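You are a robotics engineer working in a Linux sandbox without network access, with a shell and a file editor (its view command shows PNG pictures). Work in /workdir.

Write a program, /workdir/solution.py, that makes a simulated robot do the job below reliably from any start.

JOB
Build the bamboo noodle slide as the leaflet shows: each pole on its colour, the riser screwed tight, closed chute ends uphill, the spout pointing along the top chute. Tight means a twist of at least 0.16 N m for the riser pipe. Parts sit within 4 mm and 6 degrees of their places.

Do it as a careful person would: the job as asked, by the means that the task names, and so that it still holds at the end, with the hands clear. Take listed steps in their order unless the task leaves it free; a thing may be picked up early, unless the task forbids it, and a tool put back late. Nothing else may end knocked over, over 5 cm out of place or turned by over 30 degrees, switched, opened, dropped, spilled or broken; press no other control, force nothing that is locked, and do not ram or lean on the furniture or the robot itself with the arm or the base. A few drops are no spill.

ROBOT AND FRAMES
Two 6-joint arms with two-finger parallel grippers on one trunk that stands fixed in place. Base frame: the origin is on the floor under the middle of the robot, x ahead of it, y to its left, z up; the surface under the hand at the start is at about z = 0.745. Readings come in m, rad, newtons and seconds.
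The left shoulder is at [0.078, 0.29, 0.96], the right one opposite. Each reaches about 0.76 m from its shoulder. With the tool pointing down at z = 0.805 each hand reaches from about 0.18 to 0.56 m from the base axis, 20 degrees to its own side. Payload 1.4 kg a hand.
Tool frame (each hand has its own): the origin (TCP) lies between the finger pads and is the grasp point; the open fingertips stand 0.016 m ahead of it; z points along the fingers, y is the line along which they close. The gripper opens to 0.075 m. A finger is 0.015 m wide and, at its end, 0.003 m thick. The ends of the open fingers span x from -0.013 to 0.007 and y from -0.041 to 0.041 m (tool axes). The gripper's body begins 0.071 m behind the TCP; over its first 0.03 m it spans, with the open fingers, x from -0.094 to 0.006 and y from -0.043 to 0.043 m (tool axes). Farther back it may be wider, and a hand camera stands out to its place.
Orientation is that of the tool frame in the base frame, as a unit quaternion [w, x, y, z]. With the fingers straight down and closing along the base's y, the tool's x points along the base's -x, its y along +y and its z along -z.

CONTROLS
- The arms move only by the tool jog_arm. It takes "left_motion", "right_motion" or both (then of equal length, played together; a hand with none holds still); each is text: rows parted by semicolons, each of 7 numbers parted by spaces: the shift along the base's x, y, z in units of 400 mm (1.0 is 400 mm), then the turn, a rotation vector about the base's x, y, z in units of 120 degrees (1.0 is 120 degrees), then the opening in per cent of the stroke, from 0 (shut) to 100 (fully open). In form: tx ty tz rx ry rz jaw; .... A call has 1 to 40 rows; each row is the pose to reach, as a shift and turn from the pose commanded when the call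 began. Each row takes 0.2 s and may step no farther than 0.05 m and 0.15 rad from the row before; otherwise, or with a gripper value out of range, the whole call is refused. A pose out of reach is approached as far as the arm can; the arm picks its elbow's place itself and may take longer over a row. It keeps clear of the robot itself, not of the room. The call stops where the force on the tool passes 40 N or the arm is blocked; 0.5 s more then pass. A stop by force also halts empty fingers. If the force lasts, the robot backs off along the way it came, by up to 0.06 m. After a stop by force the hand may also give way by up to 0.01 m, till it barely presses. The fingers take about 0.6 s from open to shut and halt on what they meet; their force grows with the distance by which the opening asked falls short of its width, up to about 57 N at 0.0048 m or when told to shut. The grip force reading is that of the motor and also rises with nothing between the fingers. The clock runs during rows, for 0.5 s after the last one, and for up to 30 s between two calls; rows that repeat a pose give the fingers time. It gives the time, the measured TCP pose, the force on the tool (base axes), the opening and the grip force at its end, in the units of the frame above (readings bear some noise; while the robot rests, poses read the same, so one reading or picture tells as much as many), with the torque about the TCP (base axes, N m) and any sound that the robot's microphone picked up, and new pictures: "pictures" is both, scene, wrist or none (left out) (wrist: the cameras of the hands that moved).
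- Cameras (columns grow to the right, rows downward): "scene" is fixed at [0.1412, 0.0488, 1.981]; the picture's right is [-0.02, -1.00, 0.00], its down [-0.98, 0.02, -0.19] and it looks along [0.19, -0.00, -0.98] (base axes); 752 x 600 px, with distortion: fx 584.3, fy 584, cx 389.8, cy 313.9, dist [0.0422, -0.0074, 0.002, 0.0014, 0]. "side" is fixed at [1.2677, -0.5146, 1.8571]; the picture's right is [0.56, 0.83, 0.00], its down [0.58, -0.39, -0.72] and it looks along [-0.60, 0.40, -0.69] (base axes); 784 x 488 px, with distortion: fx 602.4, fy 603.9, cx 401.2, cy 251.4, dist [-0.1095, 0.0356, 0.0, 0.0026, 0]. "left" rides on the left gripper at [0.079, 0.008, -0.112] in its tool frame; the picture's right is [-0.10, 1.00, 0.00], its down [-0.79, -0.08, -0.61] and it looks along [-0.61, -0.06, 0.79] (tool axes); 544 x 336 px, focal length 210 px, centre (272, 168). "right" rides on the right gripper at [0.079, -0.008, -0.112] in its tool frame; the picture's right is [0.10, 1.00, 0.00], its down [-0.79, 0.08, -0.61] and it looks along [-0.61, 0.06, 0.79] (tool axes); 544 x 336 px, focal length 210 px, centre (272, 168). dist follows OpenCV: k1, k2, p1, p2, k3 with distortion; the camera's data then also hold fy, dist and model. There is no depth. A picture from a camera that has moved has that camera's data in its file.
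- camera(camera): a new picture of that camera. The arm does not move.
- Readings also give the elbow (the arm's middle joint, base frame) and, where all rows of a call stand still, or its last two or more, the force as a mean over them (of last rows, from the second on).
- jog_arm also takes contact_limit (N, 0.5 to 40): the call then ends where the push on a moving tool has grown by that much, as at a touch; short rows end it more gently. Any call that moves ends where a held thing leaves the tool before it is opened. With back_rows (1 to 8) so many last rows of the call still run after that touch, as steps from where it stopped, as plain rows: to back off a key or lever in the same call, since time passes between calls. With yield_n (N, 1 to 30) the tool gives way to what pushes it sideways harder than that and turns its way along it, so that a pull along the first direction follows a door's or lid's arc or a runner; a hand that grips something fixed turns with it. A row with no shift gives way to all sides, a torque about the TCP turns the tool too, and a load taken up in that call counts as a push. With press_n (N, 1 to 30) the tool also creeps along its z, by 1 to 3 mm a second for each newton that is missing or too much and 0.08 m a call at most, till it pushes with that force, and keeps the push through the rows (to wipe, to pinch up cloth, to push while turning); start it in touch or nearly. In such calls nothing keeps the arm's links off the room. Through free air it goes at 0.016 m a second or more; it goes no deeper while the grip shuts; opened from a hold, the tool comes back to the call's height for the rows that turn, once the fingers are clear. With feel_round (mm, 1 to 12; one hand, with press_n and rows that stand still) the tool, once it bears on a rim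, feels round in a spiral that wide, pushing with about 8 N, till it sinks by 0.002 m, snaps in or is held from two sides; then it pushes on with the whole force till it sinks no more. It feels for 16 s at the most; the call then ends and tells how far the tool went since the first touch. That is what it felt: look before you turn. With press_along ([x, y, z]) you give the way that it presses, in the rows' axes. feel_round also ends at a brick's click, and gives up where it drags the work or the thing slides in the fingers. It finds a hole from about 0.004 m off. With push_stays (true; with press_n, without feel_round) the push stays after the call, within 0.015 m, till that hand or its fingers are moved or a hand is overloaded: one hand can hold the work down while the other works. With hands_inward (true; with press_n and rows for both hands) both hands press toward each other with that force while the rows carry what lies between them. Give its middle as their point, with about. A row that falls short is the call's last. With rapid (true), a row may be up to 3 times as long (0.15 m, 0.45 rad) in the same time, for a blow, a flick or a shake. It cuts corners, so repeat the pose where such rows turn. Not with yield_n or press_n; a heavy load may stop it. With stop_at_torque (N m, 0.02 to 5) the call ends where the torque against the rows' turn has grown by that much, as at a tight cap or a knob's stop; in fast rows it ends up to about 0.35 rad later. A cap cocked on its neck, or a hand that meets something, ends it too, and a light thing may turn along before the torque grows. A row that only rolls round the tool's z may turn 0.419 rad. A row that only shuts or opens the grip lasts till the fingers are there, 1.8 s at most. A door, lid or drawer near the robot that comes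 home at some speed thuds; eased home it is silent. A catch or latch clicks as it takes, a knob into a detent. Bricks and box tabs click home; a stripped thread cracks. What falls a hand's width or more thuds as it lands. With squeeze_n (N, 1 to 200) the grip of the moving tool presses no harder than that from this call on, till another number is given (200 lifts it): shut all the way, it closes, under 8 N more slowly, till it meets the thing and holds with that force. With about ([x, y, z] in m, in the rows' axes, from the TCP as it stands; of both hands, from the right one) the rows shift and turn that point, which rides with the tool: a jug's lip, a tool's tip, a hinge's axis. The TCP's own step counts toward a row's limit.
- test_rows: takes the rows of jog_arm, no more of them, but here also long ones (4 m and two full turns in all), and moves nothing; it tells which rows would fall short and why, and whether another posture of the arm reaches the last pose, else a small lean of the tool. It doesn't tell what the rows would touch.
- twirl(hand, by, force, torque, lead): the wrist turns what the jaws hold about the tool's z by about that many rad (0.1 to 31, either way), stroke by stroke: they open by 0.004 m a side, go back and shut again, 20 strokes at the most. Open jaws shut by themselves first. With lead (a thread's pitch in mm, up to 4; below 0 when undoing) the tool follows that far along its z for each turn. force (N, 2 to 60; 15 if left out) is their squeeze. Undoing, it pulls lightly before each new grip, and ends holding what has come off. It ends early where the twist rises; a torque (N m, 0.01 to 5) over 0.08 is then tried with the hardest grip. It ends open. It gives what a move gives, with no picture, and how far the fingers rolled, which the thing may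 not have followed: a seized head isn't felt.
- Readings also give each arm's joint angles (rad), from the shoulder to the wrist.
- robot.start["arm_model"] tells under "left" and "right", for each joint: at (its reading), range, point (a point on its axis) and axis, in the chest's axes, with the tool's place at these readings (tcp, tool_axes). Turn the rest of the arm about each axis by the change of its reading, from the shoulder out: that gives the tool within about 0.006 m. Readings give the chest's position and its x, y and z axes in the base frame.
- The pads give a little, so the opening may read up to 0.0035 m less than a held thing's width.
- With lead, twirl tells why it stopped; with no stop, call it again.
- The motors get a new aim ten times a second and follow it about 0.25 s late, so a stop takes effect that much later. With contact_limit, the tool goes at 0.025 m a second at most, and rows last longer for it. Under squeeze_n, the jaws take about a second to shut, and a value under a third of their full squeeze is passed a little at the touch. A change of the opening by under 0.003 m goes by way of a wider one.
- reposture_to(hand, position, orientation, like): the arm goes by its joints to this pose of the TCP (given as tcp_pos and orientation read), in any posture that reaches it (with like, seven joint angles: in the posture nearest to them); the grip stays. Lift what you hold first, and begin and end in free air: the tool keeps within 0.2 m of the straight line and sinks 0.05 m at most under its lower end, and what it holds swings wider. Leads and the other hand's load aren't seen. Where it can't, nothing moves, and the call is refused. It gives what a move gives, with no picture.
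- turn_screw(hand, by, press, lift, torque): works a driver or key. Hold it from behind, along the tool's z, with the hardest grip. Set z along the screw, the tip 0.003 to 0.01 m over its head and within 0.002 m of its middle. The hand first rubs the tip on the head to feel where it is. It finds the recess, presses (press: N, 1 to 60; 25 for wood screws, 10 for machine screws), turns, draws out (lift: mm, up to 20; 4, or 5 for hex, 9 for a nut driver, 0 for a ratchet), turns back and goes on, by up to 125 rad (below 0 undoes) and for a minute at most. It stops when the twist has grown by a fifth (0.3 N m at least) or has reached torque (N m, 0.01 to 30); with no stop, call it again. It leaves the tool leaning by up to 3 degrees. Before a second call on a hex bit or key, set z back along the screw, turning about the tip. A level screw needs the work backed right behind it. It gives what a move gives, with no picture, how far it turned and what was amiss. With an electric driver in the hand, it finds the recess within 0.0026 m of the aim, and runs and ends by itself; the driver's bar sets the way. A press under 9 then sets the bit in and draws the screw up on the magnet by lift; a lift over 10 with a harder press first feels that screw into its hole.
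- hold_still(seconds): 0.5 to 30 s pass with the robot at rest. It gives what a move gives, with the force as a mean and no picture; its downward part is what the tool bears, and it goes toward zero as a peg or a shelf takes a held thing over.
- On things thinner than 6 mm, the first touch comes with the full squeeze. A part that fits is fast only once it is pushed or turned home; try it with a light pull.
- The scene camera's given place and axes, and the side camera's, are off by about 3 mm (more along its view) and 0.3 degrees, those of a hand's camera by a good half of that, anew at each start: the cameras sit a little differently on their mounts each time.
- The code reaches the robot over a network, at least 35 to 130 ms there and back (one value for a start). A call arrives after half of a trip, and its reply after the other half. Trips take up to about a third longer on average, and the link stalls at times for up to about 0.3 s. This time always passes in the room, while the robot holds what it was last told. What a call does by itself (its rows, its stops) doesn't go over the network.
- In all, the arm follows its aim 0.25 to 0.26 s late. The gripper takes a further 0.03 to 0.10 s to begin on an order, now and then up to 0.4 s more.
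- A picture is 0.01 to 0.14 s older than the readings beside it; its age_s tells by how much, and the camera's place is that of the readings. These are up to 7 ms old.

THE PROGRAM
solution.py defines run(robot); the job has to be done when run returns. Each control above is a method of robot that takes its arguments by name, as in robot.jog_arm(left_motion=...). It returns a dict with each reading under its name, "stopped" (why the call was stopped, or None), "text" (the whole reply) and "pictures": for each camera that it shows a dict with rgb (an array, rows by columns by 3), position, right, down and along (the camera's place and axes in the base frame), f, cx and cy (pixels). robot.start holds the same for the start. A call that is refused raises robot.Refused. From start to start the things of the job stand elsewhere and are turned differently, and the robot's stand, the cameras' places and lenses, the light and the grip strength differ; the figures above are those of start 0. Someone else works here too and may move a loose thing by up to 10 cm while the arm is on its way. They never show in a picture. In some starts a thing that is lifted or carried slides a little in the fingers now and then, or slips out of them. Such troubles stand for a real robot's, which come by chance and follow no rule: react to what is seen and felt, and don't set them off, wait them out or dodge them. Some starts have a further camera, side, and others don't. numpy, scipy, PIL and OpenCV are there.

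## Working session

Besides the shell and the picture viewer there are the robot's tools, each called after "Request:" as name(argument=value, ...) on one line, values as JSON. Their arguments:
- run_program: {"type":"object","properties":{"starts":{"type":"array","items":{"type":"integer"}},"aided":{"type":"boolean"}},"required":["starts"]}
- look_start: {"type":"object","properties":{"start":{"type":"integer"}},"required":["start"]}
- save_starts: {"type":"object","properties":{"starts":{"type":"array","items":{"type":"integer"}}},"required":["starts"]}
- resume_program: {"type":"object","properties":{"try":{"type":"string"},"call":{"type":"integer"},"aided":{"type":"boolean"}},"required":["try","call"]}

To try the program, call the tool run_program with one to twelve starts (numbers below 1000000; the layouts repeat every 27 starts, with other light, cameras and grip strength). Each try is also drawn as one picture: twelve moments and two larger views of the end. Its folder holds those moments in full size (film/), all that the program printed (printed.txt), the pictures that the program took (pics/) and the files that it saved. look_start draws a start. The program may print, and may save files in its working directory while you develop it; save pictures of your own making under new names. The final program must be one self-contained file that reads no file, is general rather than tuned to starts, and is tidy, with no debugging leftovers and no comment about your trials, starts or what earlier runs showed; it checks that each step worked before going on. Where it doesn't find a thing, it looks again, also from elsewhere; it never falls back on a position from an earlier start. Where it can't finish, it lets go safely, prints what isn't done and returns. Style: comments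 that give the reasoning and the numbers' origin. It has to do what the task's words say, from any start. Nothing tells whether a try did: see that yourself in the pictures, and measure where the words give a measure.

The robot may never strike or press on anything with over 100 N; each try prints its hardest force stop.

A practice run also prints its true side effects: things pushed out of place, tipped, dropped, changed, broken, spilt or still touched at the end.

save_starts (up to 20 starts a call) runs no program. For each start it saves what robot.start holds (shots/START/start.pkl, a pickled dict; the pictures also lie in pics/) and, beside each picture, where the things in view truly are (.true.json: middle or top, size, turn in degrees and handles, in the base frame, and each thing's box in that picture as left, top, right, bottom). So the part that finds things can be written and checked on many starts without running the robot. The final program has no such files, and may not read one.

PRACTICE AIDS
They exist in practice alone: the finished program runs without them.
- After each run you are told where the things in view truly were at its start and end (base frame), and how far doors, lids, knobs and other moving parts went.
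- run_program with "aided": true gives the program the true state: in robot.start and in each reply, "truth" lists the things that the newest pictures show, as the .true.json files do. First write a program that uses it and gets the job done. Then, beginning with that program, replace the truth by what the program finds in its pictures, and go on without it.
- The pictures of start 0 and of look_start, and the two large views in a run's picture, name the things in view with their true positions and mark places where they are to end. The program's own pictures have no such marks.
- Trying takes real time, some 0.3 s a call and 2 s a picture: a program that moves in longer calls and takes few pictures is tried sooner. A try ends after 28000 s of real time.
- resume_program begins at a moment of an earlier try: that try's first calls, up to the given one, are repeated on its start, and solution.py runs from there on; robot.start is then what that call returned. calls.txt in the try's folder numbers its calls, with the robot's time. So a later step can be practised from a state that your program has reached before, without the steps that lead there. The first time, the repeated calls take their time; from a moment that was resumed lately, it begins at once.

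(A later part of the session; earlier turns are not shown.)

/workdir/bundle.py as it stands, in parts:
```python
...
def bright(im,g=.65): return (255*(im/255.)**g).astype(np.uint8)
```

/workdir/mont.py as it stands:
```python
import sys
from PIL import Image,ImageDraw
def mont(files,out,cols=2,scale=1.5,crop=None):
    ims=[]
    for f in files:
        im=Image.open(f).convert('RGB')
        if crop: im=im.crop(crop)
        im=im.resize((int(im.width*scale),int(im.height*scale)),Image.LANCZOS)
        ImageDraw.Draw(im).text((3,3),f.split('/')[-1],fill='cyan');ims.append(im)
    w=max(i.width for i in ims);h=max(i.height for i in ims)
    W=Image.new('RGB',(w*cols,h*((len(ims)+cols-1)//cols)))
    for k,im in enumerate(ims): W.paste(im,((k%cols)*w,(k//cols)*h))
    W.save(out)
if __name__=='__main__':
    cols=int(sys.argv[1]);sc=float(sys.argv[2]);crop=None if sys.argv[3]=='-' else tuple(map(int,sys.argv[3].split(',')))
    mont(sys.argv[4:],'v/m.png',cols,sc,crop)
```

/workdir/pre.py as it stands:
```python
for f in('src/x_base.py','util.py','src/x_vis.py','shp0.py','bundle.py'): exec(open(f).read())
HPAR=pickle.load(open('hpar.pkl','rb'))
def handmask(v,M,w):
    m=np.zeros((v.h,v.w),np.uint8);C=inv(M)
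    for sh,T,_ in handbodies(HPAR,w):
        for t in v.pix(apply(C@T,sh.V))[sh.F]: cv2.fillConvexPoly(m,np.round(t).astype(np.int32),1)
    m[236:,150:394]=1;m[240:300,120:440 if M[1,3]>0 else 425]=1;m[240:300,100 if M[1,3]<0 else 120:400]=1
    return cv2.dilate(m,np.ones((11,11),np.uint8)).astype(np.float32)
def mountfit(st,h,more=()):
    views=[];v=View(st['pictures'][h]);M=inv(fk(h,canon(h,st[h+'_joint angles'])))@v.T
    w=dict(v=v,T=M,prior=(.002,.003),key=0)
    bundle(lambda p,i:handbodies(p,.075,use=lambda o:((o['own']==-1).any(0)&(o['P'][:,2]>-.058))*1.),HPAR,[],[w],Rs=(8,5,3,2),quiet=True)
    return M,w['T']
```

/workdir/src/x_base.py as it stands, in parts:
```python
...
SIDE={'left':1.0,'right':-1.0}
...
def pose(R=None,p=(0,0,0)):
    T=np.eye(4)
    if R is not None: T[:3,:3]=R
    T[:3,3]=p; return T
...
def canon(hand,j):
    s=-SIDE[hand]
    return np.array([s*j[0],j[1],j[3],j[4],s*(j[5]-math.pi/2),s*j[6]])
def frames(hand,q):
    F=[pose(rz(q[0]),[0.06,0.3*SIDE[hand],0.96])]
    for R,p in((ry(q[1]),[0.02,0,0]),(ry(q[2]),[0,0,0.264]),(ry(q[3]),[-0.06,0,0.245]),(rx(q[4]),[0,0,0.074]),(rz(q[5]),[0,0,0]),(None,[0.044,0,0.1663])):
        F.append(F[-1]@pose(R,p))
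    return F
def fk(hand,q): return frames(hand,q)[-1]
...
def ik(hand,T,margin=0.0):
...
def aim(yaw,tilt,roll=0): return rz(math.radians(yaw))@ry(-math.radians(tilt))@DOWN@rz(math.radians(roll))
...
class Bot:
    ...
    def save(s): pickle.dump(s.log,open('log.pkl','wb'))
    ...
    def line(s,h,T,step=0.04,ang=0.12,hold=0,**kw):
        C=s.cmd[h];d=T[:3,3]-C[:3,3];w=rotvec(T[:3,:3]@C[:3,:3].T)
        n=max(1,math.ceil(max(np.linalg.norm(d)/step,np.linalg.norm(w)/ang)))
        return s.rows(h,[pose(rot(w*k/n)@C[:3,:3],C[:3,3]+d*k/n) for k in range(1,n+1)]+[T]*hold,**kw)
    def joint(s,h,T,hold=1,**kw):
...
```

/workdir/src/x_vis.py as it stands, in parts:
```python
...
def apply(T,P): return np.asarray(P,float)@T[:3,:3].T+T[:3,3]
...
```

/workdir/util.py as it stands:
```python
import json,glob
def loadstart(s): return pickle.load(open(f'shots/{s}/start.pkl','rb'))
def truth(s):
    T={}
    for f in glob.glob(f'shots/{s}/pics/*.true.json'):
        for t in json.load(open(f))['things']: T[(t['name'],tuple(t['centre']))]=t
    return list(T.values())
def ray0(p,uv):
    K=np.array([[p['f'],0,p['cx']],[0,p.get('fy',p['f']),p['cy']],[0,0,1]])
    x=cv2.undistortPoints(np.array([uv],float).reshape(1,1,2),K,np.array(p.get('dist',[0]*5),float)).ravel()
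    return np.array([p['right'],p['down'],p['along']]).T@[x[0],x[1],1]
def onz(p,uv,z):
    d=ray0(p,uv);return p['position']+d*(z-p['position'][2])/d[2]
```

```bash
cd /workdir && python3 mont.py 2 1.8 - runs/004_start0/pics/00{2,3,5,6,7,8}*.png && cat src/e1.py && cat bundle.py && python3 -c "
exec(open('pre.py').read())
print({k:round(float(v),4) for k,v in pickle.load(open('qpar.pkl','rb'))[0].items()})
" ; python3 -c "
exec(open('pre.py').read())
print(HPAR)
for t in truth(0): print(t)
" | cut -c1-700
```

```text
def run(robot):
    b=Bot(robot)
    def yawto(h,p): return math.degrees(math.atan2(p[1]-.3*SIDE[h],p[0]-.06))
    n=np.array([-.866,.04,.5])
    try:
        b.joint('left',pose(aim(0,50),[.5,.25,1.02]))
        for fr in (.62,.33,.08):
            for y in ((.27,.15,.03) if fr!=.33 else (.03,.15,.27)):
                p=np.array([.645+.05*(y-.14)+.15*fr,y,.745+.257*fr])+.06*n
                r=b.joint('left',pose(aim(yawto('left',p)*.6,55),p),pictures='wrist',tag='leaf');b.show('left')
        b.joint('left',pose(aim(0,50),[.5,.25,.98]))
        for p,yaw,t in (((.40,.32,.83),0,10),((.3,.28,.84),0,0),((.26,.2,.9),-20,0),((.40,.05,.83),-30,10),((.3,.02,.84),-40,10),((.4,-.05,.9),-45,40),((.33,.3,.92),0,0),((.5,.4,.84),10,20),((.42,.5,.83),25,0),((.25,.5,.83),40,0),((.25,.5,.95),40,0)):
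            r=b.joint('left',pose(aim(yaw,t),p),pictures='wrist',tag='board');b.show('left')
        for p,yaw,t in (((.3,-.35,.95),0,20),((.41,-.22,.93),10,35),((.45,-.2,1.03),10,45),((.3,-.35,.95),0,20),((.37,-.28,.81),0,0),((.26,-.32,.81),0,0),((.27,-.2,.85),20,0),((.3,-.35,.95),0,20)):
            r=b.joint('right',pose(aim(yaw,t),p),pictures='wrist',tag='rack');b.show('right')
        b.pic('scene');b.pic('side')
    finally: b.save()
def bundle(build,par,free,views,Rs=(4,3,2,2),sig=.003,quiet=False):
    """views: dicts v(View),T(cam pose in world),prior (sp,sr) or None=fixed,info; build(par,info)->[(shape,Tworld,use)]"""
    par=dict(par);n=len(free)
    for R in Rs:
        cache={}
        def built(p,key,info):
            k=(key,info.get('key'))
            if k not in cache: cache[k]=build(p,info)
            return cache[k]
        data=[]
        for w in views:
            v=w['v'];B=built(par,None,w);Ci=inv(w['T']);rel=[(sh,Ci@T) for sh,T,_ in B];S=Sight(rel);JJ=[];rr=[];WW=[];w['O']=[]
            for i,(sh,T) in enumerate(rel):
                if not B[i][2]: continue
                o=outline(v,sh,T,S,i)
                if len(o['uv'])==0: continue
                d,wt=match(v,o,R);w['O'].append(o)
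                if w.get('mask') is not None: wt=wt*(v.look(o['uv'],w['mask'])<.01)
                if callable(B[i][2]): wt=wt*B[i][2](o)
                P=apply(T,o['P']);g=np.c_[o['n']*v.f/P[:,2:],-(o['n']*v.f*P[:,:2]).sum(1)/P[:,2]**2];Jp=np.zeros((len(P),n))
                E=sh.E[o['e']]
                for k,name in enumerate(free):
                    s2,T2,_=built({**par,name:par[name]+1e-4},name,w)[i]
                    Jp[:,k]=(g*(apply(Ci@T2,s2.V[E[:,0]]*(1-o['t'])+s2.V[E[:,1]]*o['t'])-P)).sum(1)/1e-4
                JJ.append(np.c_[g,np.cross(P,g),Jp]);rr.append(d);WW.append(wt)
            if JJ: data.append((w,np.vstack(JJ),np.concatenate(rr),np.concatenate(WW)))
        xs=[np.zeros(6+n) for _ in data]
        for it in range(5):
            Hs=np.eye(n)/sig**2;gs=np.zeros(n);keep=[]
            for (w,J,r,W),x in zip(data,xs):
                ww=W/(1+((r-J@x)/(R/5))**2);H=J.T@(J*ww[:,None]);g=J.T@(ww*r);pr=w.get('prior') or (1e-7,1e-7)
                A=np.linalg.inv(H[:6,:6]+np.diag([pr[0]**-2]*3+[pr[1]**-2]*3));Hs+=H[6:,6:]-H[6:,:6]@A@H[:6,6:];gs+=g[6:]-H[6:,:6]@A@g[:6];keep.append((A,H,g));w['H']=H[:6,:6]
            dp=np.linalg.solve(Hs,gs) if n else np.zeros(0)
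            xs=[np.r_[A@(g[:6]-H[:6,6:]@dp),dp] for A,H,g in keep]
        for (w,J,r,W),x in zip(data,xs):
            w['T']=w['T']@inv(twist(x[:6]));e=np.abs(r-J@x)[W>.3];w['res']=np.median(e) if len(e) else 9;w['inl']=(e<.7).mean() if len(e) else 0;w['n']=len(e)
        for k,name in enumerate(free): par[name]+=dp[k]
    if not quiet:
        sd=np.sqrt(np.diag(np.linalg.inv(Hs))) if n else []
        print(' '.join(f'{k}={par[k]*1e3:.2f}({s*1e3:.2f})' for k,s in zip(free,sd)))
        print('res',np.median([w.get('res',9) for w in views]),'inl',np.median([w.get('inl',0) for w in views]))
    return par
def sheet(ims,cols,out='v/m.png'):
    h=max(i.shape[0] for i in ims);w=max(i.shape[1] for i in ims);W=np.zeros((h*((len(ims)+cols-1)//cols),w*cols,3),np.uint8)
    for k,i in enumerate(ims): W[k//cols*h:k//cols*h+i.shape[0],k%cols*w:k%cols*w+i.shape[1]]=i
    cv2.imwrite(out,W)
def bright(im,g=.65): return (255*(im/255.)**g).astype(np.uint8)
{'fx0': 0.007, 'fx1': 0.007, 'tipz': np.float64(0.014084711557871762), 'b0': np.float64(-0.00446474972566758), 'b1': np.float64(-0.010662889707985979), 'b2': np.float64(-0.019979816960739378), 'b3': np.float64(-0.031171373959661866), 'b4': np.float64(-0.043245081111536354), 'b5': np.float64(-0.06500000000099075), 'b6': -0.09, 't0': np.float64(0.002131193083166444), 't1': np.float64(0.003582727120607852), 't2': np.float64(0.005166046511709938), 't3': np.float64(0.01085422998640824), 't4': np.float64(0.01866553921738285), 't5': np.float64(0.025029533071974308), 't6': 0.024}
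{'name': 'slide board', 'centre': [0.337, 0.154, 0.803], 'size': [0.42, 0.266, 0.116], 'yaw': -89.0, 'tilt': 0, 'foot_top_z': [0.745, 0.861], 'box': [117, 0, 432, 165]}
{'name': 'medium chute', 'centre': [0.321, 0.507, 0.757], 'size': [0.27, 0.052, 0.024], 'yaw': -180.0, 'tilt': 0, 'foot_top_z': [0.745, 0.769], 'box': [447, 0, 544, 154]}
{'name': 'short chute', 'centre': [0.284, 0.43, 0.757], 'size': [0.19, 0.052, 0.024], 'yaw': 180.0, 'tilt': 0, 'foot_top_z': [0.745, 0.769], 'box': [420, 0, 510, 118]}
{'name': 'long chute', 'centre': [0.385, 0.608, 0.757], 'size': [0.3, 0.052, 0.024], 'yaw': -167.0, 'tilt': 0, 'foot_top_z': [0.745, 0.769], 'box': [495, 63, 544, 184]}
{'name': 'red banded pole', 'centre': [0.471, -0.193, 0.808], 'size': [0.03, 0.03, 0.086], 'yaw': -92.0, 'tilt': 0, 'foot_top_z': [0.765, 0.851], 'box': [82, 167, 123, 203]}
{'name': 'chute fork', 'centre': [0.517, 0.091, 0.765], 'size': [0.022, 0.068, 0.04], 'yaw': -1.0, 'tilt': 0, 'foot_top_z': [0.745, 0.785], 'box': [234, 174, 268, 195]}
{'name': 'blue banded pole', 'centre': [0.473, -0.133, 0.836], 'size': [0.03, 0.03, 0.143], 'yaw': -92.0, 'tilt': 0, 'foot_top_z': [0.765, 0.908], 'box': [92, 166, 151, 229]}
{'name': 'chute fork', 'centre': [0.544, -0.011, 0.765], 'size': [0.022, 0.068, 0.04], 'yaw': -179.0, 'tilt': 0, 'foot_top_z': [0.745, 0.785], 'box': [221, 185, 226, 204]}
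{'name': 'white banded pole', 'centre': [0.47, -0.253, 0.831], 'size': [0.03, 0.03, 0.132], 'yaw': -92.0, 'tilt': 0, 'foot_top_z': [0.765, 0.897], 'box': [25, 167, 95, 224]}
{'name': 'chute fork', 'centre': [0.46, -0.321, 0.765], 'size': [0.022, 0.068, 0.04], 'yaw': 99.0, 'tilt': 0, 'foot_top_z': [0.745, 0.785], 'box': [26, 151, 74, 189]}
{'name': 'yellow banded pole', 'centre': [0.533, -0.135, 0.87], 'size': [0.03, 0.03, 0.209], 'yaw': -92.0, 'tilt': 0, 'foot_top_z': [0.765, 0.974], 'box': [82, 188, 161, 292]}
{'name': 'chute fork', 'centre': [0.659, -0.133, 0.765], 'size': [0.022, 0.068, 0.04], 'yaw': 151.0, 'tilt': 0, 'foot_top_z': [0.745, 0.785]}
{'name': 'black banded pole', 'centre': [0.53, -0.254, 0.859], 'size': [0.03, 0.03, 0.189], 'yaw': -92.0, 'tilt': 0, 'foot_top_z': [0.765, 0.954], 'box': [17, 193, 109, 278]}
{'name': 'chute fork', 'centre': [0.379, -0.279, 0.765], 'size': [0.022, 0.068, 0.04], 'yaw': 1.0, 'tilt': 0, 'foot_top_z': [0.745, 0.785], 'box': [14, 123, 75, 146]}
{'name': 'bamboo spout', 'centre': [0.258, -0.317, 0.762], 'size': [0.085, 0.032, 0.034], 'yaw': -11.0, 'tilt': 0, 'foot_top_z': [0.745, 0.779]}
{'name': 'wooden tub', 'centre': [0.271, -0.165, 0.769], 'size': [0.132, 0.132, 0.048], 'yaw': -93.0, 'tilt': 0, 'foot_top_z': [0.745, 0.793], 'box': [0, 15, 122, 116]}Traceback (most recent call last):
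  File "<string>", line 3, in <module>
    print({k:round(float(v),4) for k,v in pickle.load(open('qpar.pkl','rb'))[0].items()})
                                          ~~~~~~~~~~~~~~~~~~~~~~~~~~~~~~~~~~^^^
KeyError: 0
```

View /workdir/v/m.png

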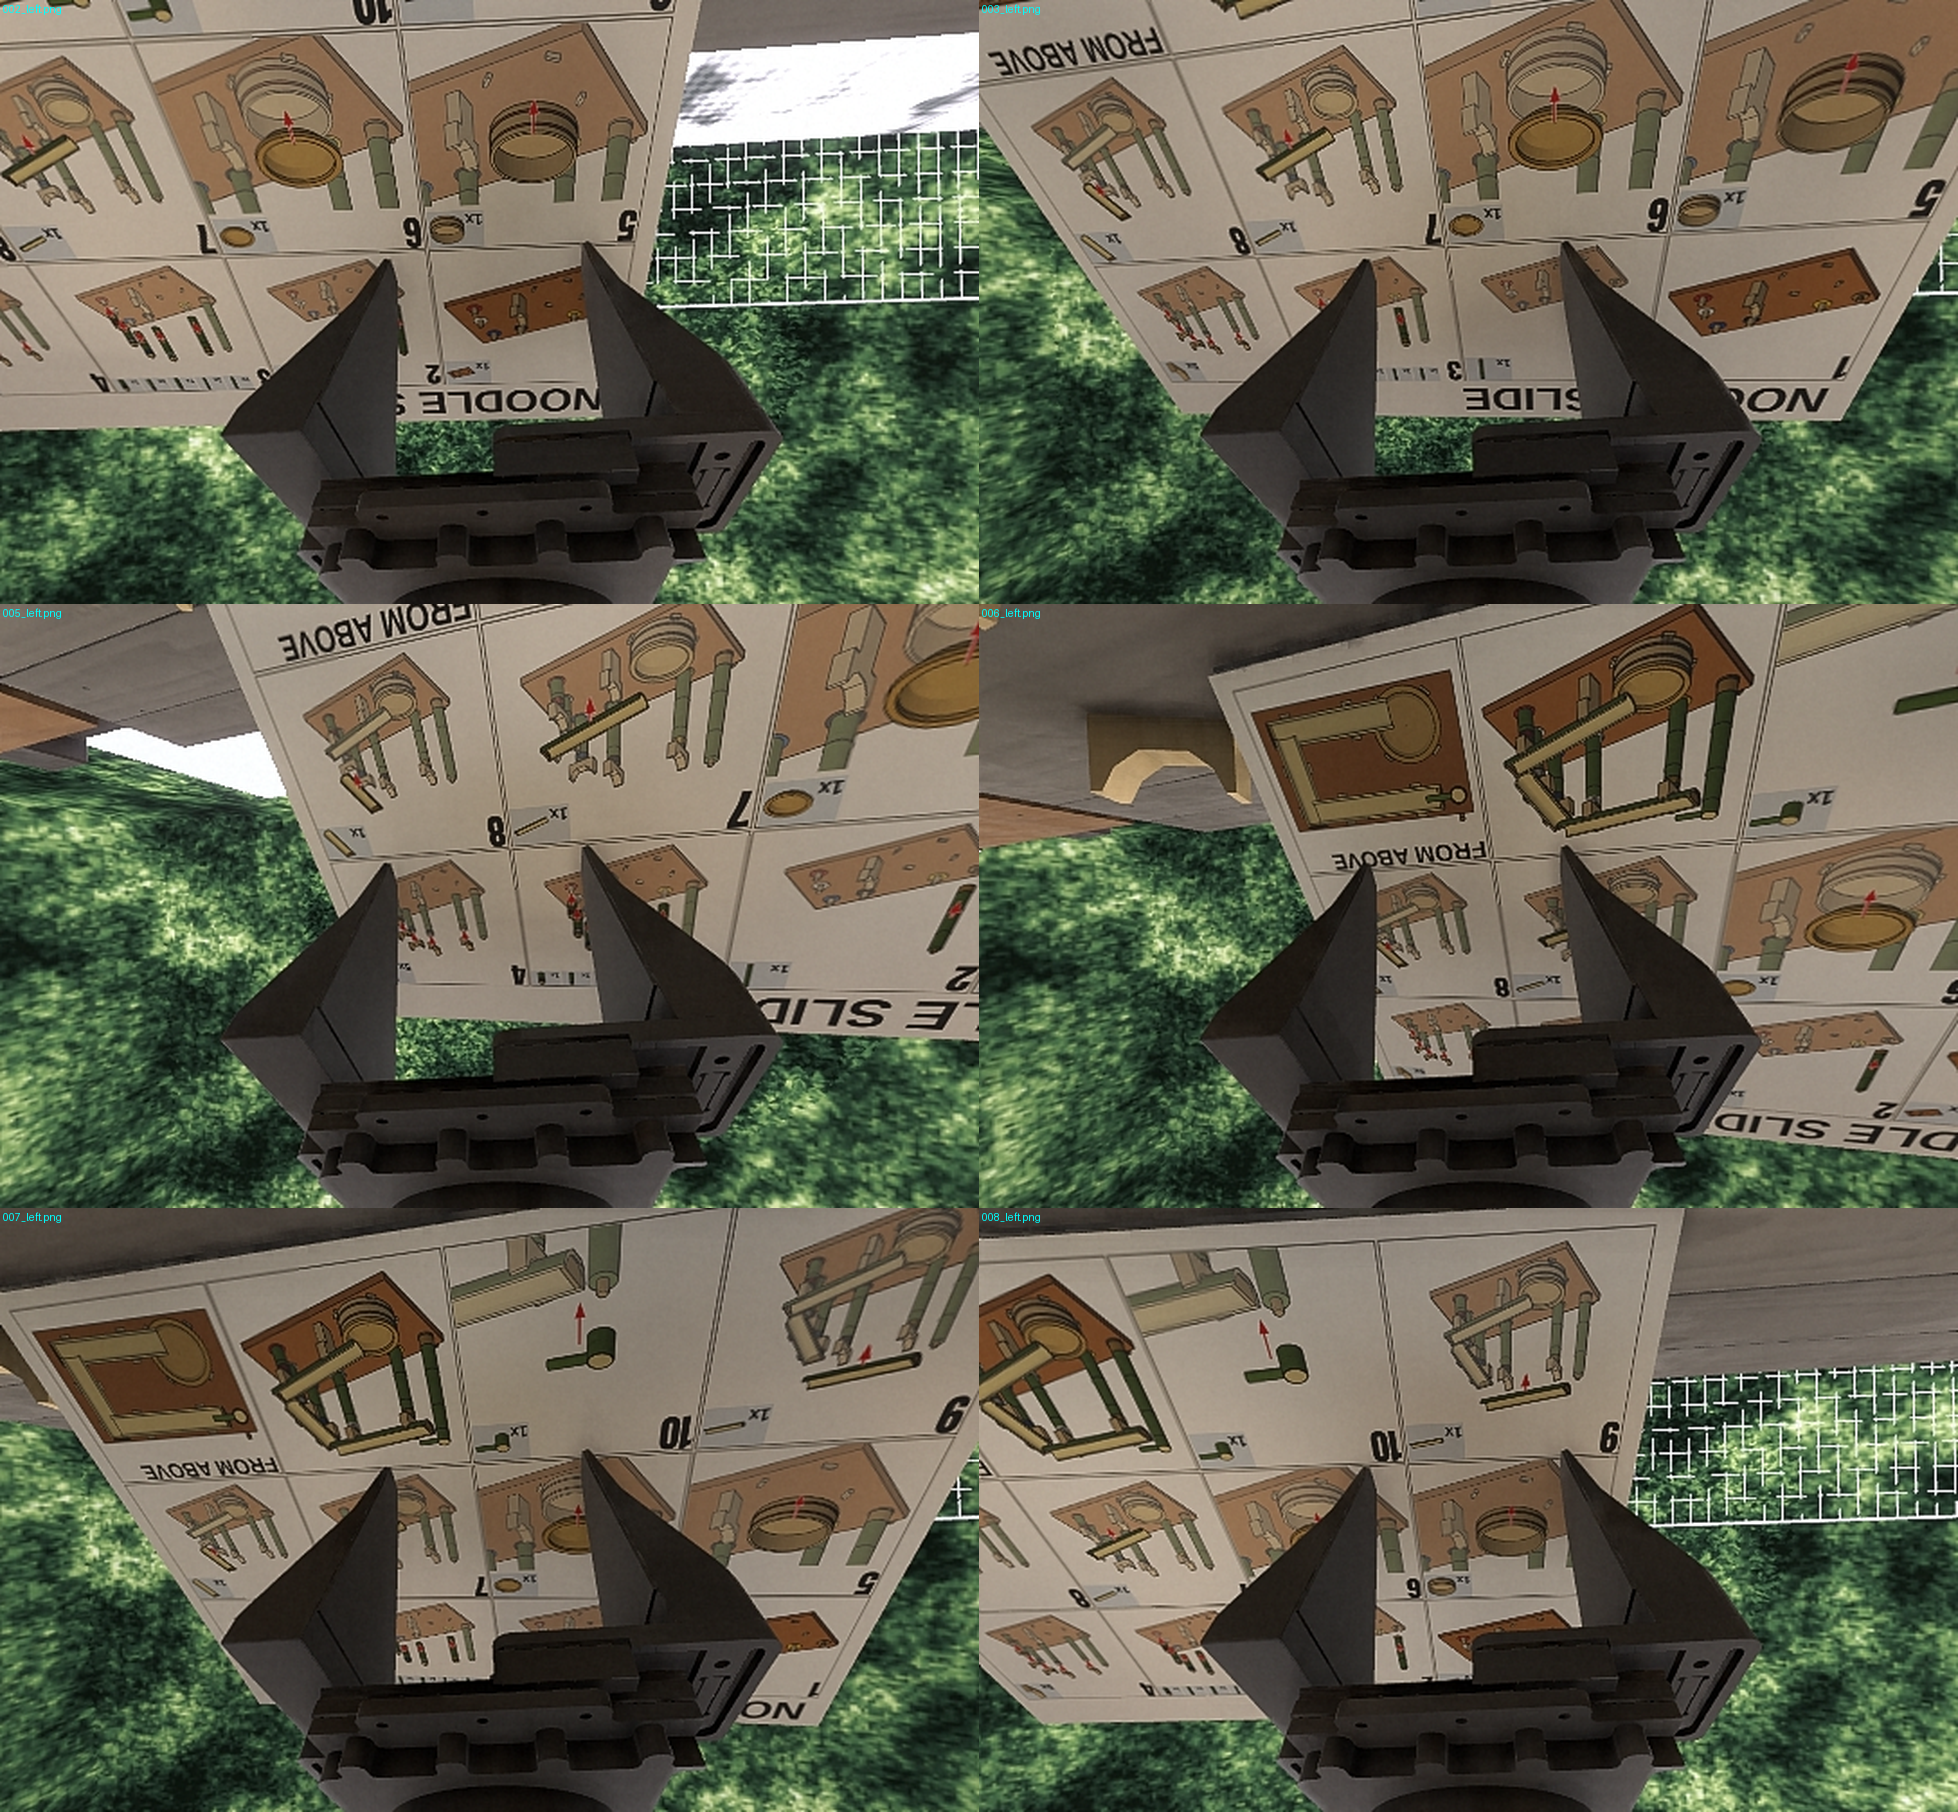

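```bash
cd /workdir && cat > t.py <<'E'
exec(open('pre.py').read())
im=cv2.imread('runs/004_start0/pics/006_left.png')
c=im[25:140,140:290];cv2.imwrite('v/m.png',cv2.resize(c,None,fx=10,fy=10,interpolation=cv2.INTER_CUBIC))
S=set()
for s in range(27):
    S.add(tuple(sorted((t['name'],tuple(t['size'])) for t in truth(s) if 'fork' not in t['name'])))
A=set(x for s in S for x in s)
for a in sorted(A): print(a)
q=pickle.load(open('qpar.pkl','rb'));print(type(q), q.keys() if isinstance(q,dict) else len(q))
E
python3 t.py
```

```text
('bamboo spout', (0.085, 0.032, 0.034))
('black banded pole', (0.03, 0.03, 0.189))
('blue banded pole', (0.03, 0.03, 0.143))
('long chute', (0.3, 0.052, 0.024))
('medium chute', (0.27, 0.052, 0.024))
('red banded pole', (0.03, 0.03, 0.086))
('short chute', (0.19, 0.052, 0.024))
('slide board', (0.42, 0.266, 0.116))
('white banded pole', (0.03, 0.03, 0.132))
('wooden tub', (0.132, 0.132, 0.048))
('yellow banded pole', (0.03, 0.03, 0.209))
<class 'dict'> dict_keys(['pr', 'br', 'b0', 'b1', 'tr', 'th', 'rr', 'rl', 'rf', 'rtr', 'rth', 'rkx', 'rky', 'tr0', 'tr1', 'tri', 'trf', 'tf', 'h0', 'h1', 'hw', 'sr', 'sri', 'sh', 'st', 'sb', 'sf', 'sfr', 'nr', 'nz0', 'nz1', 'nl', 'cy', 'cyi', 'cz', 'cw', 'cwz', 'cry', '21_1x', '21_1y', '21_1a', '21_2x', '21_2y', '21_2a', '21_3x', '21_3y', '21_3a', '21_4x', '21_4y', '21_4a', '21_5x', '21_5y', '21_5a', '21_6x', '21_6y', '21_6a', '21_7x', '21_7y', '21_7a', '21_8x', '21_8y', '21_8a', '21_9x', '21_9y', '21_9a', '21_10x', '21_10y', '21_10a', '21_11x', '21_11y', '21_11a', '21_12x', '21_12y', '21_12a', '21_13x', '21_13y', '21_13a', '21_14x', '21_14y', '21_14a', '21_15x', '21_15y', '21_15a', '21_riserx', '21_risery', '21_risera', '21_rackx', '21_racky', '21_racka', '21_strainerx', '21_strainery', '21_strainera', '4_1x',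 '4_1y', '4_1a', '4_2x', '4_2y', '4_2a', '4_3x', '4_3y', '4_3a', '4_4x', '4_4y', '4_4a', '4_5x', '4_5y', '4_5a', '4_6x', '4_6y', '4_6a', '4_7x', '4_7y', '4_7a', '4_8x', '4_8y', '4_8a', '4_9x', '4_9y', '4_9a', '4_10x', '4_10y', '4_10a', '4_11x', '4_11y', '4_11a', '4_12x', '4_12y', '4_12a', '4_13x', '4_13y', '4_13a', '4_14x', '4_14y', '4_14a', '4_15x', '4_15y', '4_15a', '4_riserx', '4_risery', '4_risera', '4_rackx', '4_racky', '4_racka', '4_strainerx', '4_strainery', '4_strainera', '8_1x', '8_1y', '8_1a', '8_2x', '8_2y', '8_2a', '8_3x', '8_3y', '8_3a', '8_4x', '8_4y', '8_4a', '8_5x', '8_5y', '8_5a', '8_6x', '8_6y', '8_6a', '8_7x', '8_7y', '8_7a', '8_8x', '8_8y', '8_8a', '8_9x', '8_9y', '8_9a', '8_10x', '8_10y', '8_10a', '8_11x', '8_11y', '8_11a', '8_12x', '8_12y', '8_12a', '8_13x', '8_13y', '8_13a', '8_14x', '8_14y', '8_14a', '8_15x', '8_15y', '8_15a', '8_riserx', '8_risery', '8_risera', '8_rackx', '8_racky', '8_racka', '8_strainerx', '8_strainery', '8_strainera'])
```

View /workdir/v/m.png

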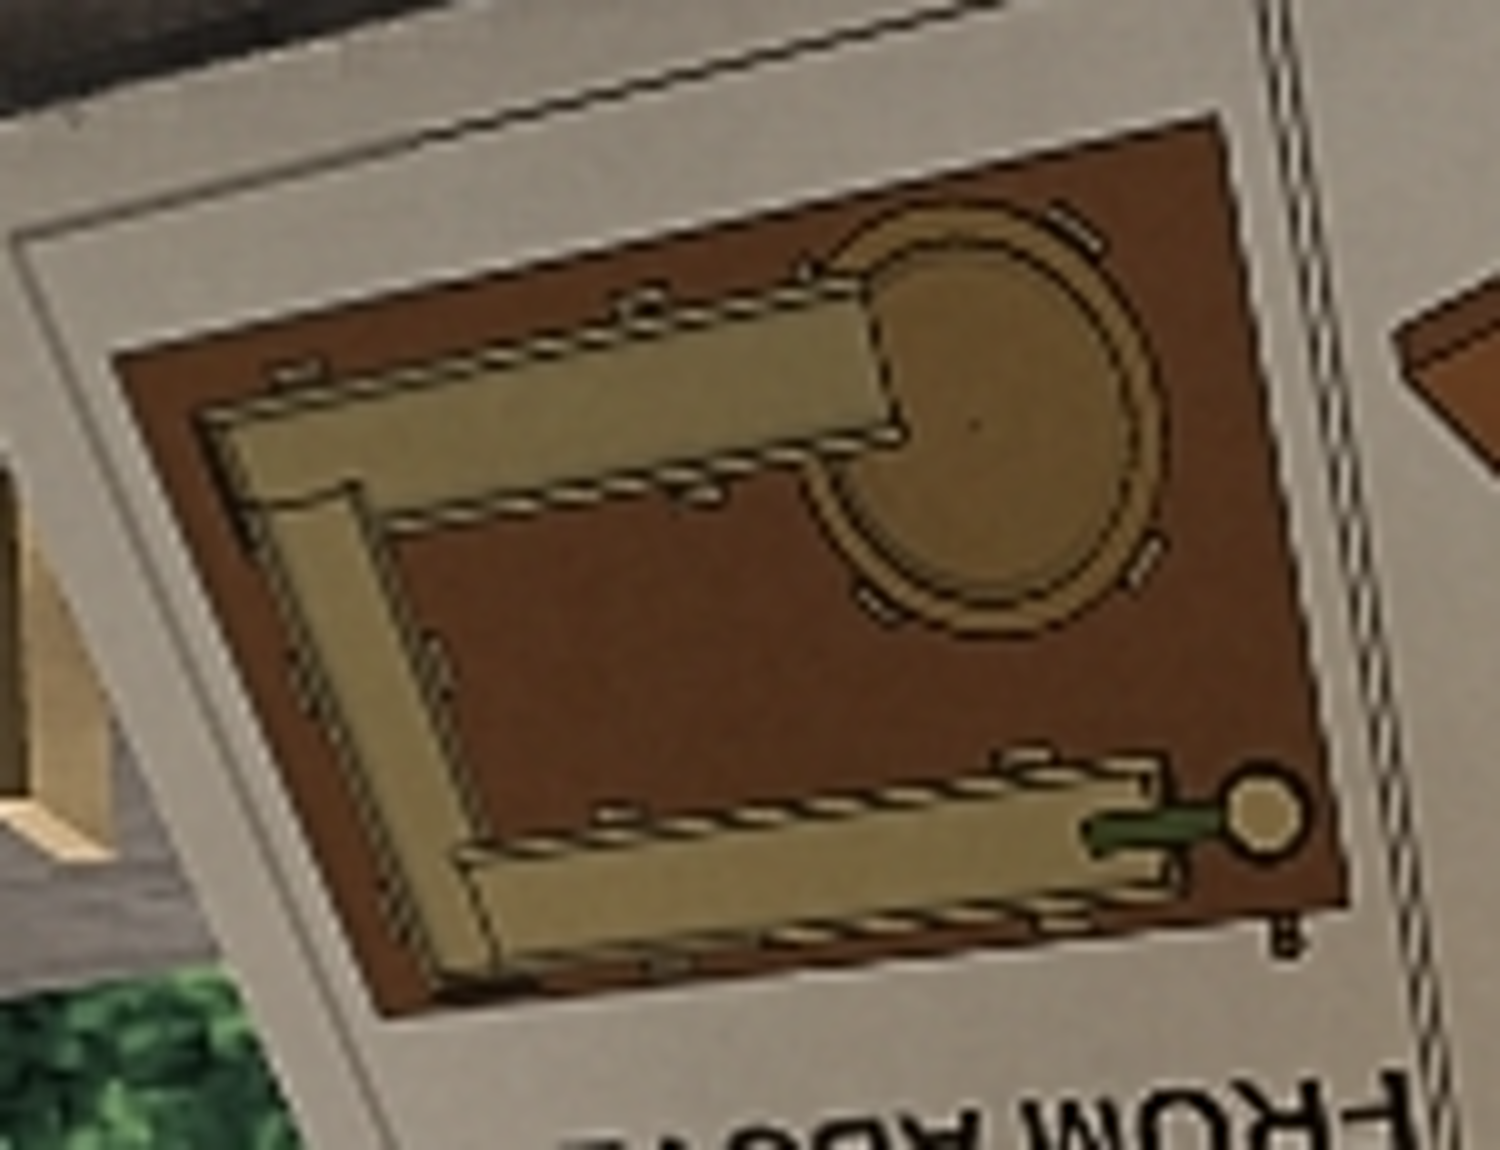

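```bash
cd /workdir && cat > t.py <<'E'
exec(open('pre.py').read())
im=cv2.imread('runs/004_start0/pics/006_left.png')
src=(np.array([(112,357),(1216,115),(1347,906),(387,1017)])+.5)/10-.5+[140,25]
S=3
def px(x,y): return ((230-y)*S,(150-x)*S)
dst=np.array([px(-125,-210),px(-125,210),px(125,210),px(125,-210)])
H=cv2.getPerspectiveTransform(src.astype(np.float32),dst.astype(np.float32))
o=cv2.warpPerspective(im,H,(460*S,300*S),flags=cv2.INTER_LANCZOS4);o=bright(o)
for y in range(-200,201,20):
    cv2.line(o,px(145,y),px(135,y),(255,0,0),1);cv2.putText(o,str(y),(px(0,y)[0]-12,12),0,.35,(255,0,0),1)
    for x in range(-120,121,20): cv2.circle(o,px(x,y),1,(255,255,0),-1)
for x in range(-120,121,20): cv2.putText(o,str(x),(2,px(x,0)[1]+4),0,.35,(255,0,0),1)
cv2.imwrite('v/m.png',o)
E
python3 t.py
```

```text
(no output)
```

View /workdir/v/m.png

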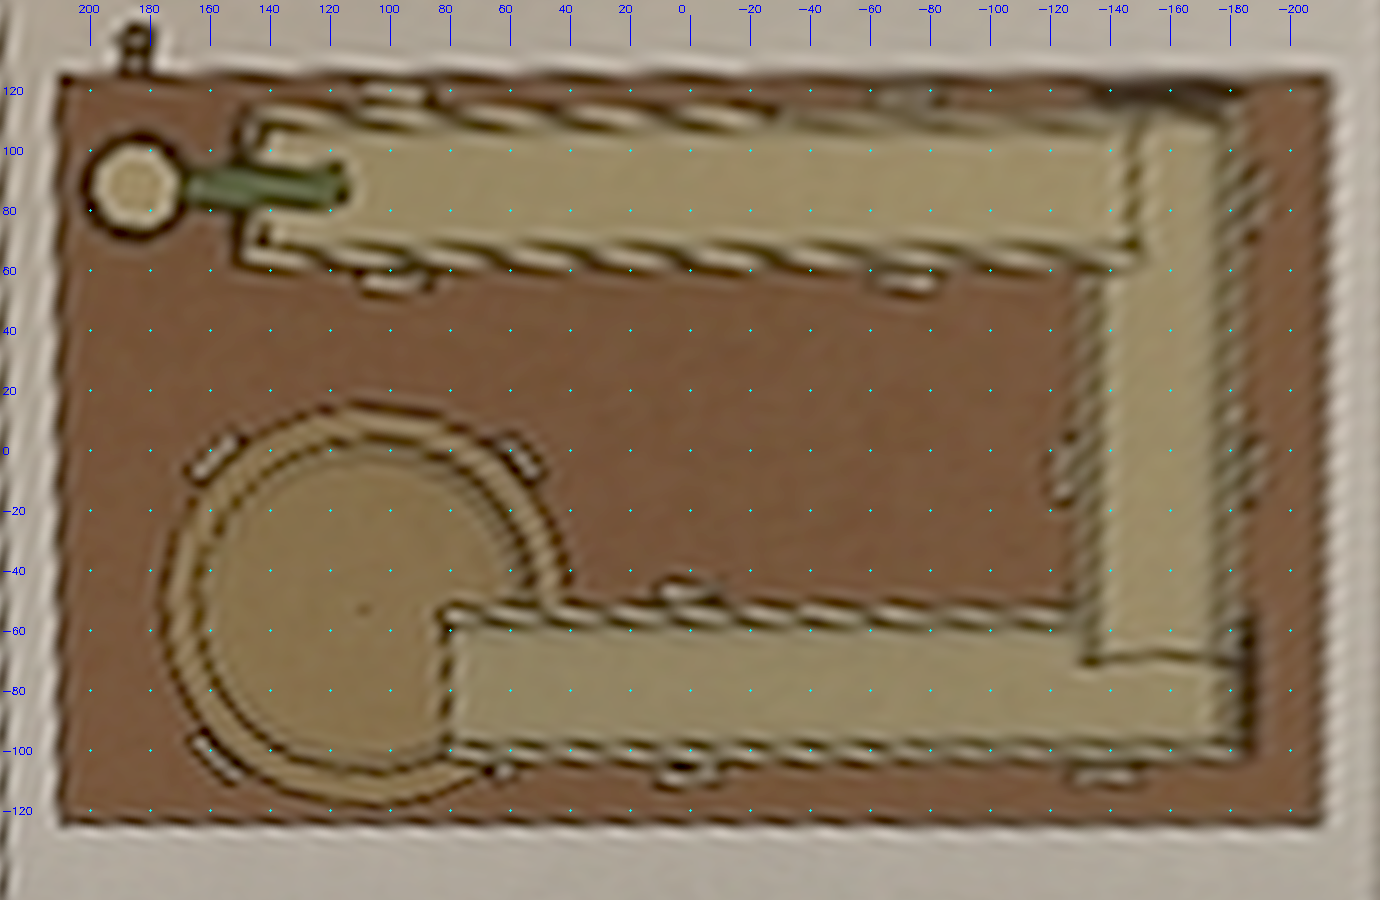

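```bash
cd /workdir && cat > t.py <<'E'
exec(open('pre.py').read())
MASS=[(1,(0,0,.13),1.24),(2,(-.05,0,.12),.85),(3,(0,0,.05),.46),(4,(0,0,.01),.35),(5,(0.01,0,.06),.6)]
AX=[2,1,1,1,0,2]
def grav(h,q):
    F=frames(h,q);t=np.zeros(6)
    for k,p,m in MASS:
        c=apply(F[k],p)
        for j in range(k+1): t[j]+=np.cross(c-F[j][:3,3],[0,0,-9.81*m])@F[j][:3,AX[j]]
    return t
for run in('005_start21','005_start4','005_start8','004_start0'):
  L=pickle.load(open(f'runs/{run}/log.pkl','rb'))
  for h in SIDE:
    rows=[];pq=None
    for e in L:
        if h+'_joint angles' not in e['r']: continue
        qc=ik(h,e['cmd'][h],-.3);q=canon(h,e['r'][h+'_joint angles'])
        if pq is not None and np.abs(qc-pq).max()>1e-4 and not e['r']['stopped']: rows.append((q-qc,qc-pq,grav(h,q),e['tag'],q-pr,e['r'][h+'_wrist_force']))
        pq=qc;pr=q
    if len(rows)<10: continue
    print(run,h,len(rows))
    E=np.array([r[0] for r in rows]);D=np.array([r[1] for r in rows]);G=np.array([r[2] for r in rows])
    for j in range(6):
        k=np.abs(D[:,j])>.05
        A=np.c_[np.sign(D[k,j]),G[k,j],np.ones(k.sum())];x=np.linalg.lstsq(A,E[k,j]*1e3,rcond=None)[0]
        print('  j',j+1,k.sum(),'fric,grav,const',x.round(2),'res',(E[k,j]*1e3-A@x).std().round(2),'G range',G[:,j].min().round(2),G[:,j].max().round(2))
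    if run=='005_start21':
        for r in rows[:30]: print(r[3].ljust(5),(r[1]*1e3).round(0),(r[0]*1e3).round(1),r[5])
E
python3 t.py; cat runs/005_start21/calls.txt | head -20 | cut -c1-250
```

```text
005_start21 left 28
  j 1 25 fric,grav,const [-2.87  0.   -0.4 ] res 2.76 G range 0.0 0.0
  j 2 25 fric,grav,const [-5.52 -0.48  5.17] res 3.27 G range 2.93 11.04
  j 3 27 fric,grav,const [-5.69 -0.7   1.74] res 5.27 G range 4.43 5.54
  j 4 25 fric,grav,const [-4.22  2.98 -2.08] res 4.5 G range -0.1 1.01
  j 5 26 fric,grav,const [-2.84 22.25  0.22] res 2.53 G range -0.15 0.18
  j 6 27 fric,grav,const [ -4.64 -25.48  -2.16] res 2.53 G range -0.03 0.03
cal   [ 522. -322.  813. -685. -142.  256.] [-1.9 10.1 -9.7  6.9  4.  -6.2] [4.8, -3.2, 1.1]
cal   [-477.  187. -633.  583.   99.  -38.] [ -1.9  -6.3  14.6 -16.4  -4.1   2.6] [-0.8, 0.1, -1.7]
cal   [ 360. -208.  327. -436.  113.  831.] [-3.5  7.7 -8.6  2.7 -2.4 -7.9] [-0.6, -0.5, -0.6]
cal   [-125.  302. -339.  -65. -331.  670.] [ 3.8 -2.8 -1.6  6.7  5.7 -3.2] [-0.2, 0.7, -0.7]
cal   [-173.  599. -724.  467.  259. -841.] [  1.5 -12.5  14.   -4.4  -4.3   3.7] [-2.8, 2.0, -0.3]
cal   [  58. -826. 1131. -491.   57. 1544.] [-0.1 10.7 -9.4  3.   1.1 -4.5] [-0.2, -0.3, -0.1]
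cal   [ -309.   215.  -123.    36.  -117. -1850.] [ 2.  -2.5  1.4  0.1  2.4  0.5] [-1.0, 2.4, -0.5]
cal   [ 393.   93. -126.  292.   42. -768.] [-3.6 -6.2  3.8 -8.6 -4.4  2.7] [-0.1, 1.5, -0.1]
cal   [-420.   72. -318.  -30. -107.  538.] [ 3.6  3.1 -8.4  6.1  5.2 -4.1] [-1.2, 3.4, -2.2]
cal   [  94. -331.  445. -259.  114.  734.] [-3.6  4.5 -1.5 -2.5 -5.  -9.3] [1.0, -2.8, 1.1]
cal   [  38.  120. -328.  367.   74.   98.] [-1.9 -7.2  9.7 -5.  -4.2 -7.6] [-4.6, 5.7, -4.7]
cal   [   -8.    -0.   272.  -247.   -75. -1625.] [-2.5  2.8 -4.   1.1  1.1  2.4] [-1.8, 3.3, -1.2]
cal   [ 157.  -39.   40.  -89. -206.  639.] [-3.1  8.6 -8.9  7.6  2.7 -9.8] [0.5, -2.6, 0.9]
cal   [ -53.  212. -538.  123.  533. -219.] [ 2.3  0.5 -7.1  6.2 -3.2  5.9] [-7.6, 7.0, -5.2]
cal   [ 214. -843. 1240. -753. -404.  812.] [-1.5 11.4 -8.1  0.2  2.8 -1.1] [0.9, -2.0, 1.1]
cal   [   3.  398. -555.  426.  238. 1273.] [-2.6 -4.6  7.9 -8.3 -4.3 -4.9] [-4.2, 2.1, -3.1]
cal   [ 291.  437. -765.  618.   13. -641.] [-2.4 -3.5  2.7 -2.5 -1.5  4.3] [-9.3, 1.6, -5.0]
cal   [-349.  146.   57.  -17. -115.  817.] [ 2.3 -2.7 -8.5  5.6  6.8 -7.7] [-1.0, 0.7, 0.3]
cal   [ -103.  -747.  1175. -1022.  -164. -1512.] [  4.    8.9 -10.9  11.9   8.4   1.1] [1.9, -1.2, 1.1]
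cal   [ 228.  343. -557.  411. -395.  417.] [-1.3 -8.1  8.1 -6.3  8.8 -8. ] [-5.8, 3.0, -1.8]
cal   [-374. -276.  306.  -78.  554. -197.] [ 6.6  8.2 -7.7  4.8  2.2  3.8] [1.2, -1.6, -0.3]
cal   [ 468. -195.   83.  -72.  311. 1180.] [-0.6  7.7 -7.4  8.1 -4.  -2.7] [1.8, -1.8, 1.1]
cal   [  -76.   170.  -283.   507.  -579. -1865.] [-3.3  1.9 -1.9  0.2 -0.6 -1.5] [-3.5, 1.9, -3.8]
cal   [-566.  476. -347. -449. -227. -606.] [ 2.9 -8.3  9.9  1.7  3.   2.8] [0.1, 1.3, 1.5]
cal   [ 891. -725. 1275. -720.  998. 1685.] [-11.7   7.5  -8.7   0.4 -10.6 -12.2] [1.9, -1.4, -0.7]
cal   [-300.  -50. -393.  902. -431.  534.] [ 2.6  5.3  1.4 -7.1  3.7 -8.2] [1.2, -0.9, 0.7]
      [ 1655.   165.  -385.   211.  -134. -1054.] [-5.6 -3.   5.8 -6.8  1.3 -0.1] [-1.0, -2.3, -1.2]
hand  [-1585.  -187.   407.  -918.   838.   451.] [ 5.6  5.6 -5.2  1.8 -3.  -7.5] [2.3, -0.2, 1.5]
005_start4 left 28
  j 1 28 fric,grav,const [-3.03  0.   -0.76] res 2.01 G range 0.0 0.0
  j 2 26 fric,grav,const [-4.67 -0.91  6.33] res 4.62 G range 2.51 10.8
  j 3 27 fric,grav,const [-4.47 -2.07  9.69] res 6.28 G range 4.36 5.54
  j 4 26 fric,grav,const [-3.53 -2.86  2.13] res 4.17 G range -0.15 1.01
  j 5 24 fric,grav,const [-4.42 22.12 -0.07] res 3.11 G range -0.15 0.13
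  j 6 28 fric,grav,const [-3.99 59.67  0.43] res 2.95 G range -0.04 0.05
005_start8 left 28
  j 1 28 fric,grav,const [-2.82  0.    1.3 ] res 3.23 G range 0.0 0.0
  j 2 23 fric,grav,const [-4.81 -0.64  2.84] res 2.13 G range 2.62 9.93
  j 3 28 fric,grav,const [-5.21 -6.17 29.73] res 4.47 G range 4.4 5.54
  j 4 24 fric,grav,const [-4.83  6.42  0.68] res 4.66 G range -0.11 1.0
  j 5 25 fric,grav,const [ -2.73 -13.65   1.05] res 3.04 G range -0.15 0.13
  j 6 28 fric,grav,const [-3.3  24.69 -0.41] res 3.29 G range -0.04 0.05
004_start0 left 22
  j 1 19 fric,grav,const [-2.12  0.   -0.05] res 2.79 G range 0.0 0.0
  j 2 19 fric,grav,const [-6.55 -0.17  0.34] res 3.65 G range 4.56 12.13
  j 3 20 fric,grav,const [-5.62 -0.43  4.47] res 5.79 G range 3.82 5.59
  j 4 19 fric,grav,const [-4.85 -1.33 -0.56] res 6.01 G range -0.07 1.04
  j 5 10 fric,grav,const [ -3.79 132.93  -2.45] res 1.56 G range -0.01 0.04
  j 6 11 fric,grav,const [  -2.89 4052.64   -0.17] res 3.87 G range -0.0 0.0
1 2.8 s jog_arm
2 5.0 s jog_arm
3 7.0 s jog_arm
4 8.6 s jog_arm
5 10.2 s jog_arm
6 11.8 s jog_arm
7 13.5 s jog_arm
8 15.3 s jog_arm
9 17.1 s jog_arm
10 18.5 s jog_arm
11 19.9 s jog_arm
12 21.3 s jog_arm
13 22.7 s jog_arm
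14 24.1 s jog_arm
15 25.5 s jog_arm
16 27.7 s jog_arm
17 29.9 s jog_arm
18 33.1 s jog_arm
19 36.5 s jog_arm
20 39.4 s jog_arm
```

```bash
cd /workdir && cat > src/e3.py <<'E'
def run(robot):
    b=Bot(robot);h='left'
    try:
        T0=pose(aim(-10,40),[.42,.2,.98]);b.joint(h,T0);q0=ik(h,T0)
        def go(q,n=1,tag=''):
            b.rows(h,[fk(h,q)]*n,tag=tag);print(tag,((q-q0)*1e3).round(1),((b.q(h)-q0)*1e3).round(1),b.last[h+'_wrist_force'],b.last['clock'])
        go(q0);go(q0,5)
        r=robot.hold_still(seconds=3);b.last=r;print(((b.q(h)-q0)*1e3).round(1));print(r['text'])
        for k in list(range(0,20,3))+list(range(18,-20,-3))+list(range(-18,1,3)):
            go(q0+k*1e-3*np.array([1,1,-1,1,1,1]),1,'all')
        for j in(1,2,3):
            for k in(30,0,-30,0,100,0,-100,0):
                q=q0.copy();q[j]+=k*1e-3;go(q,1,'j%d'%j)
    finally: b.save()
E
cat src/x_base.py src/e3.py > solution.py
```

```text
(no output)
```

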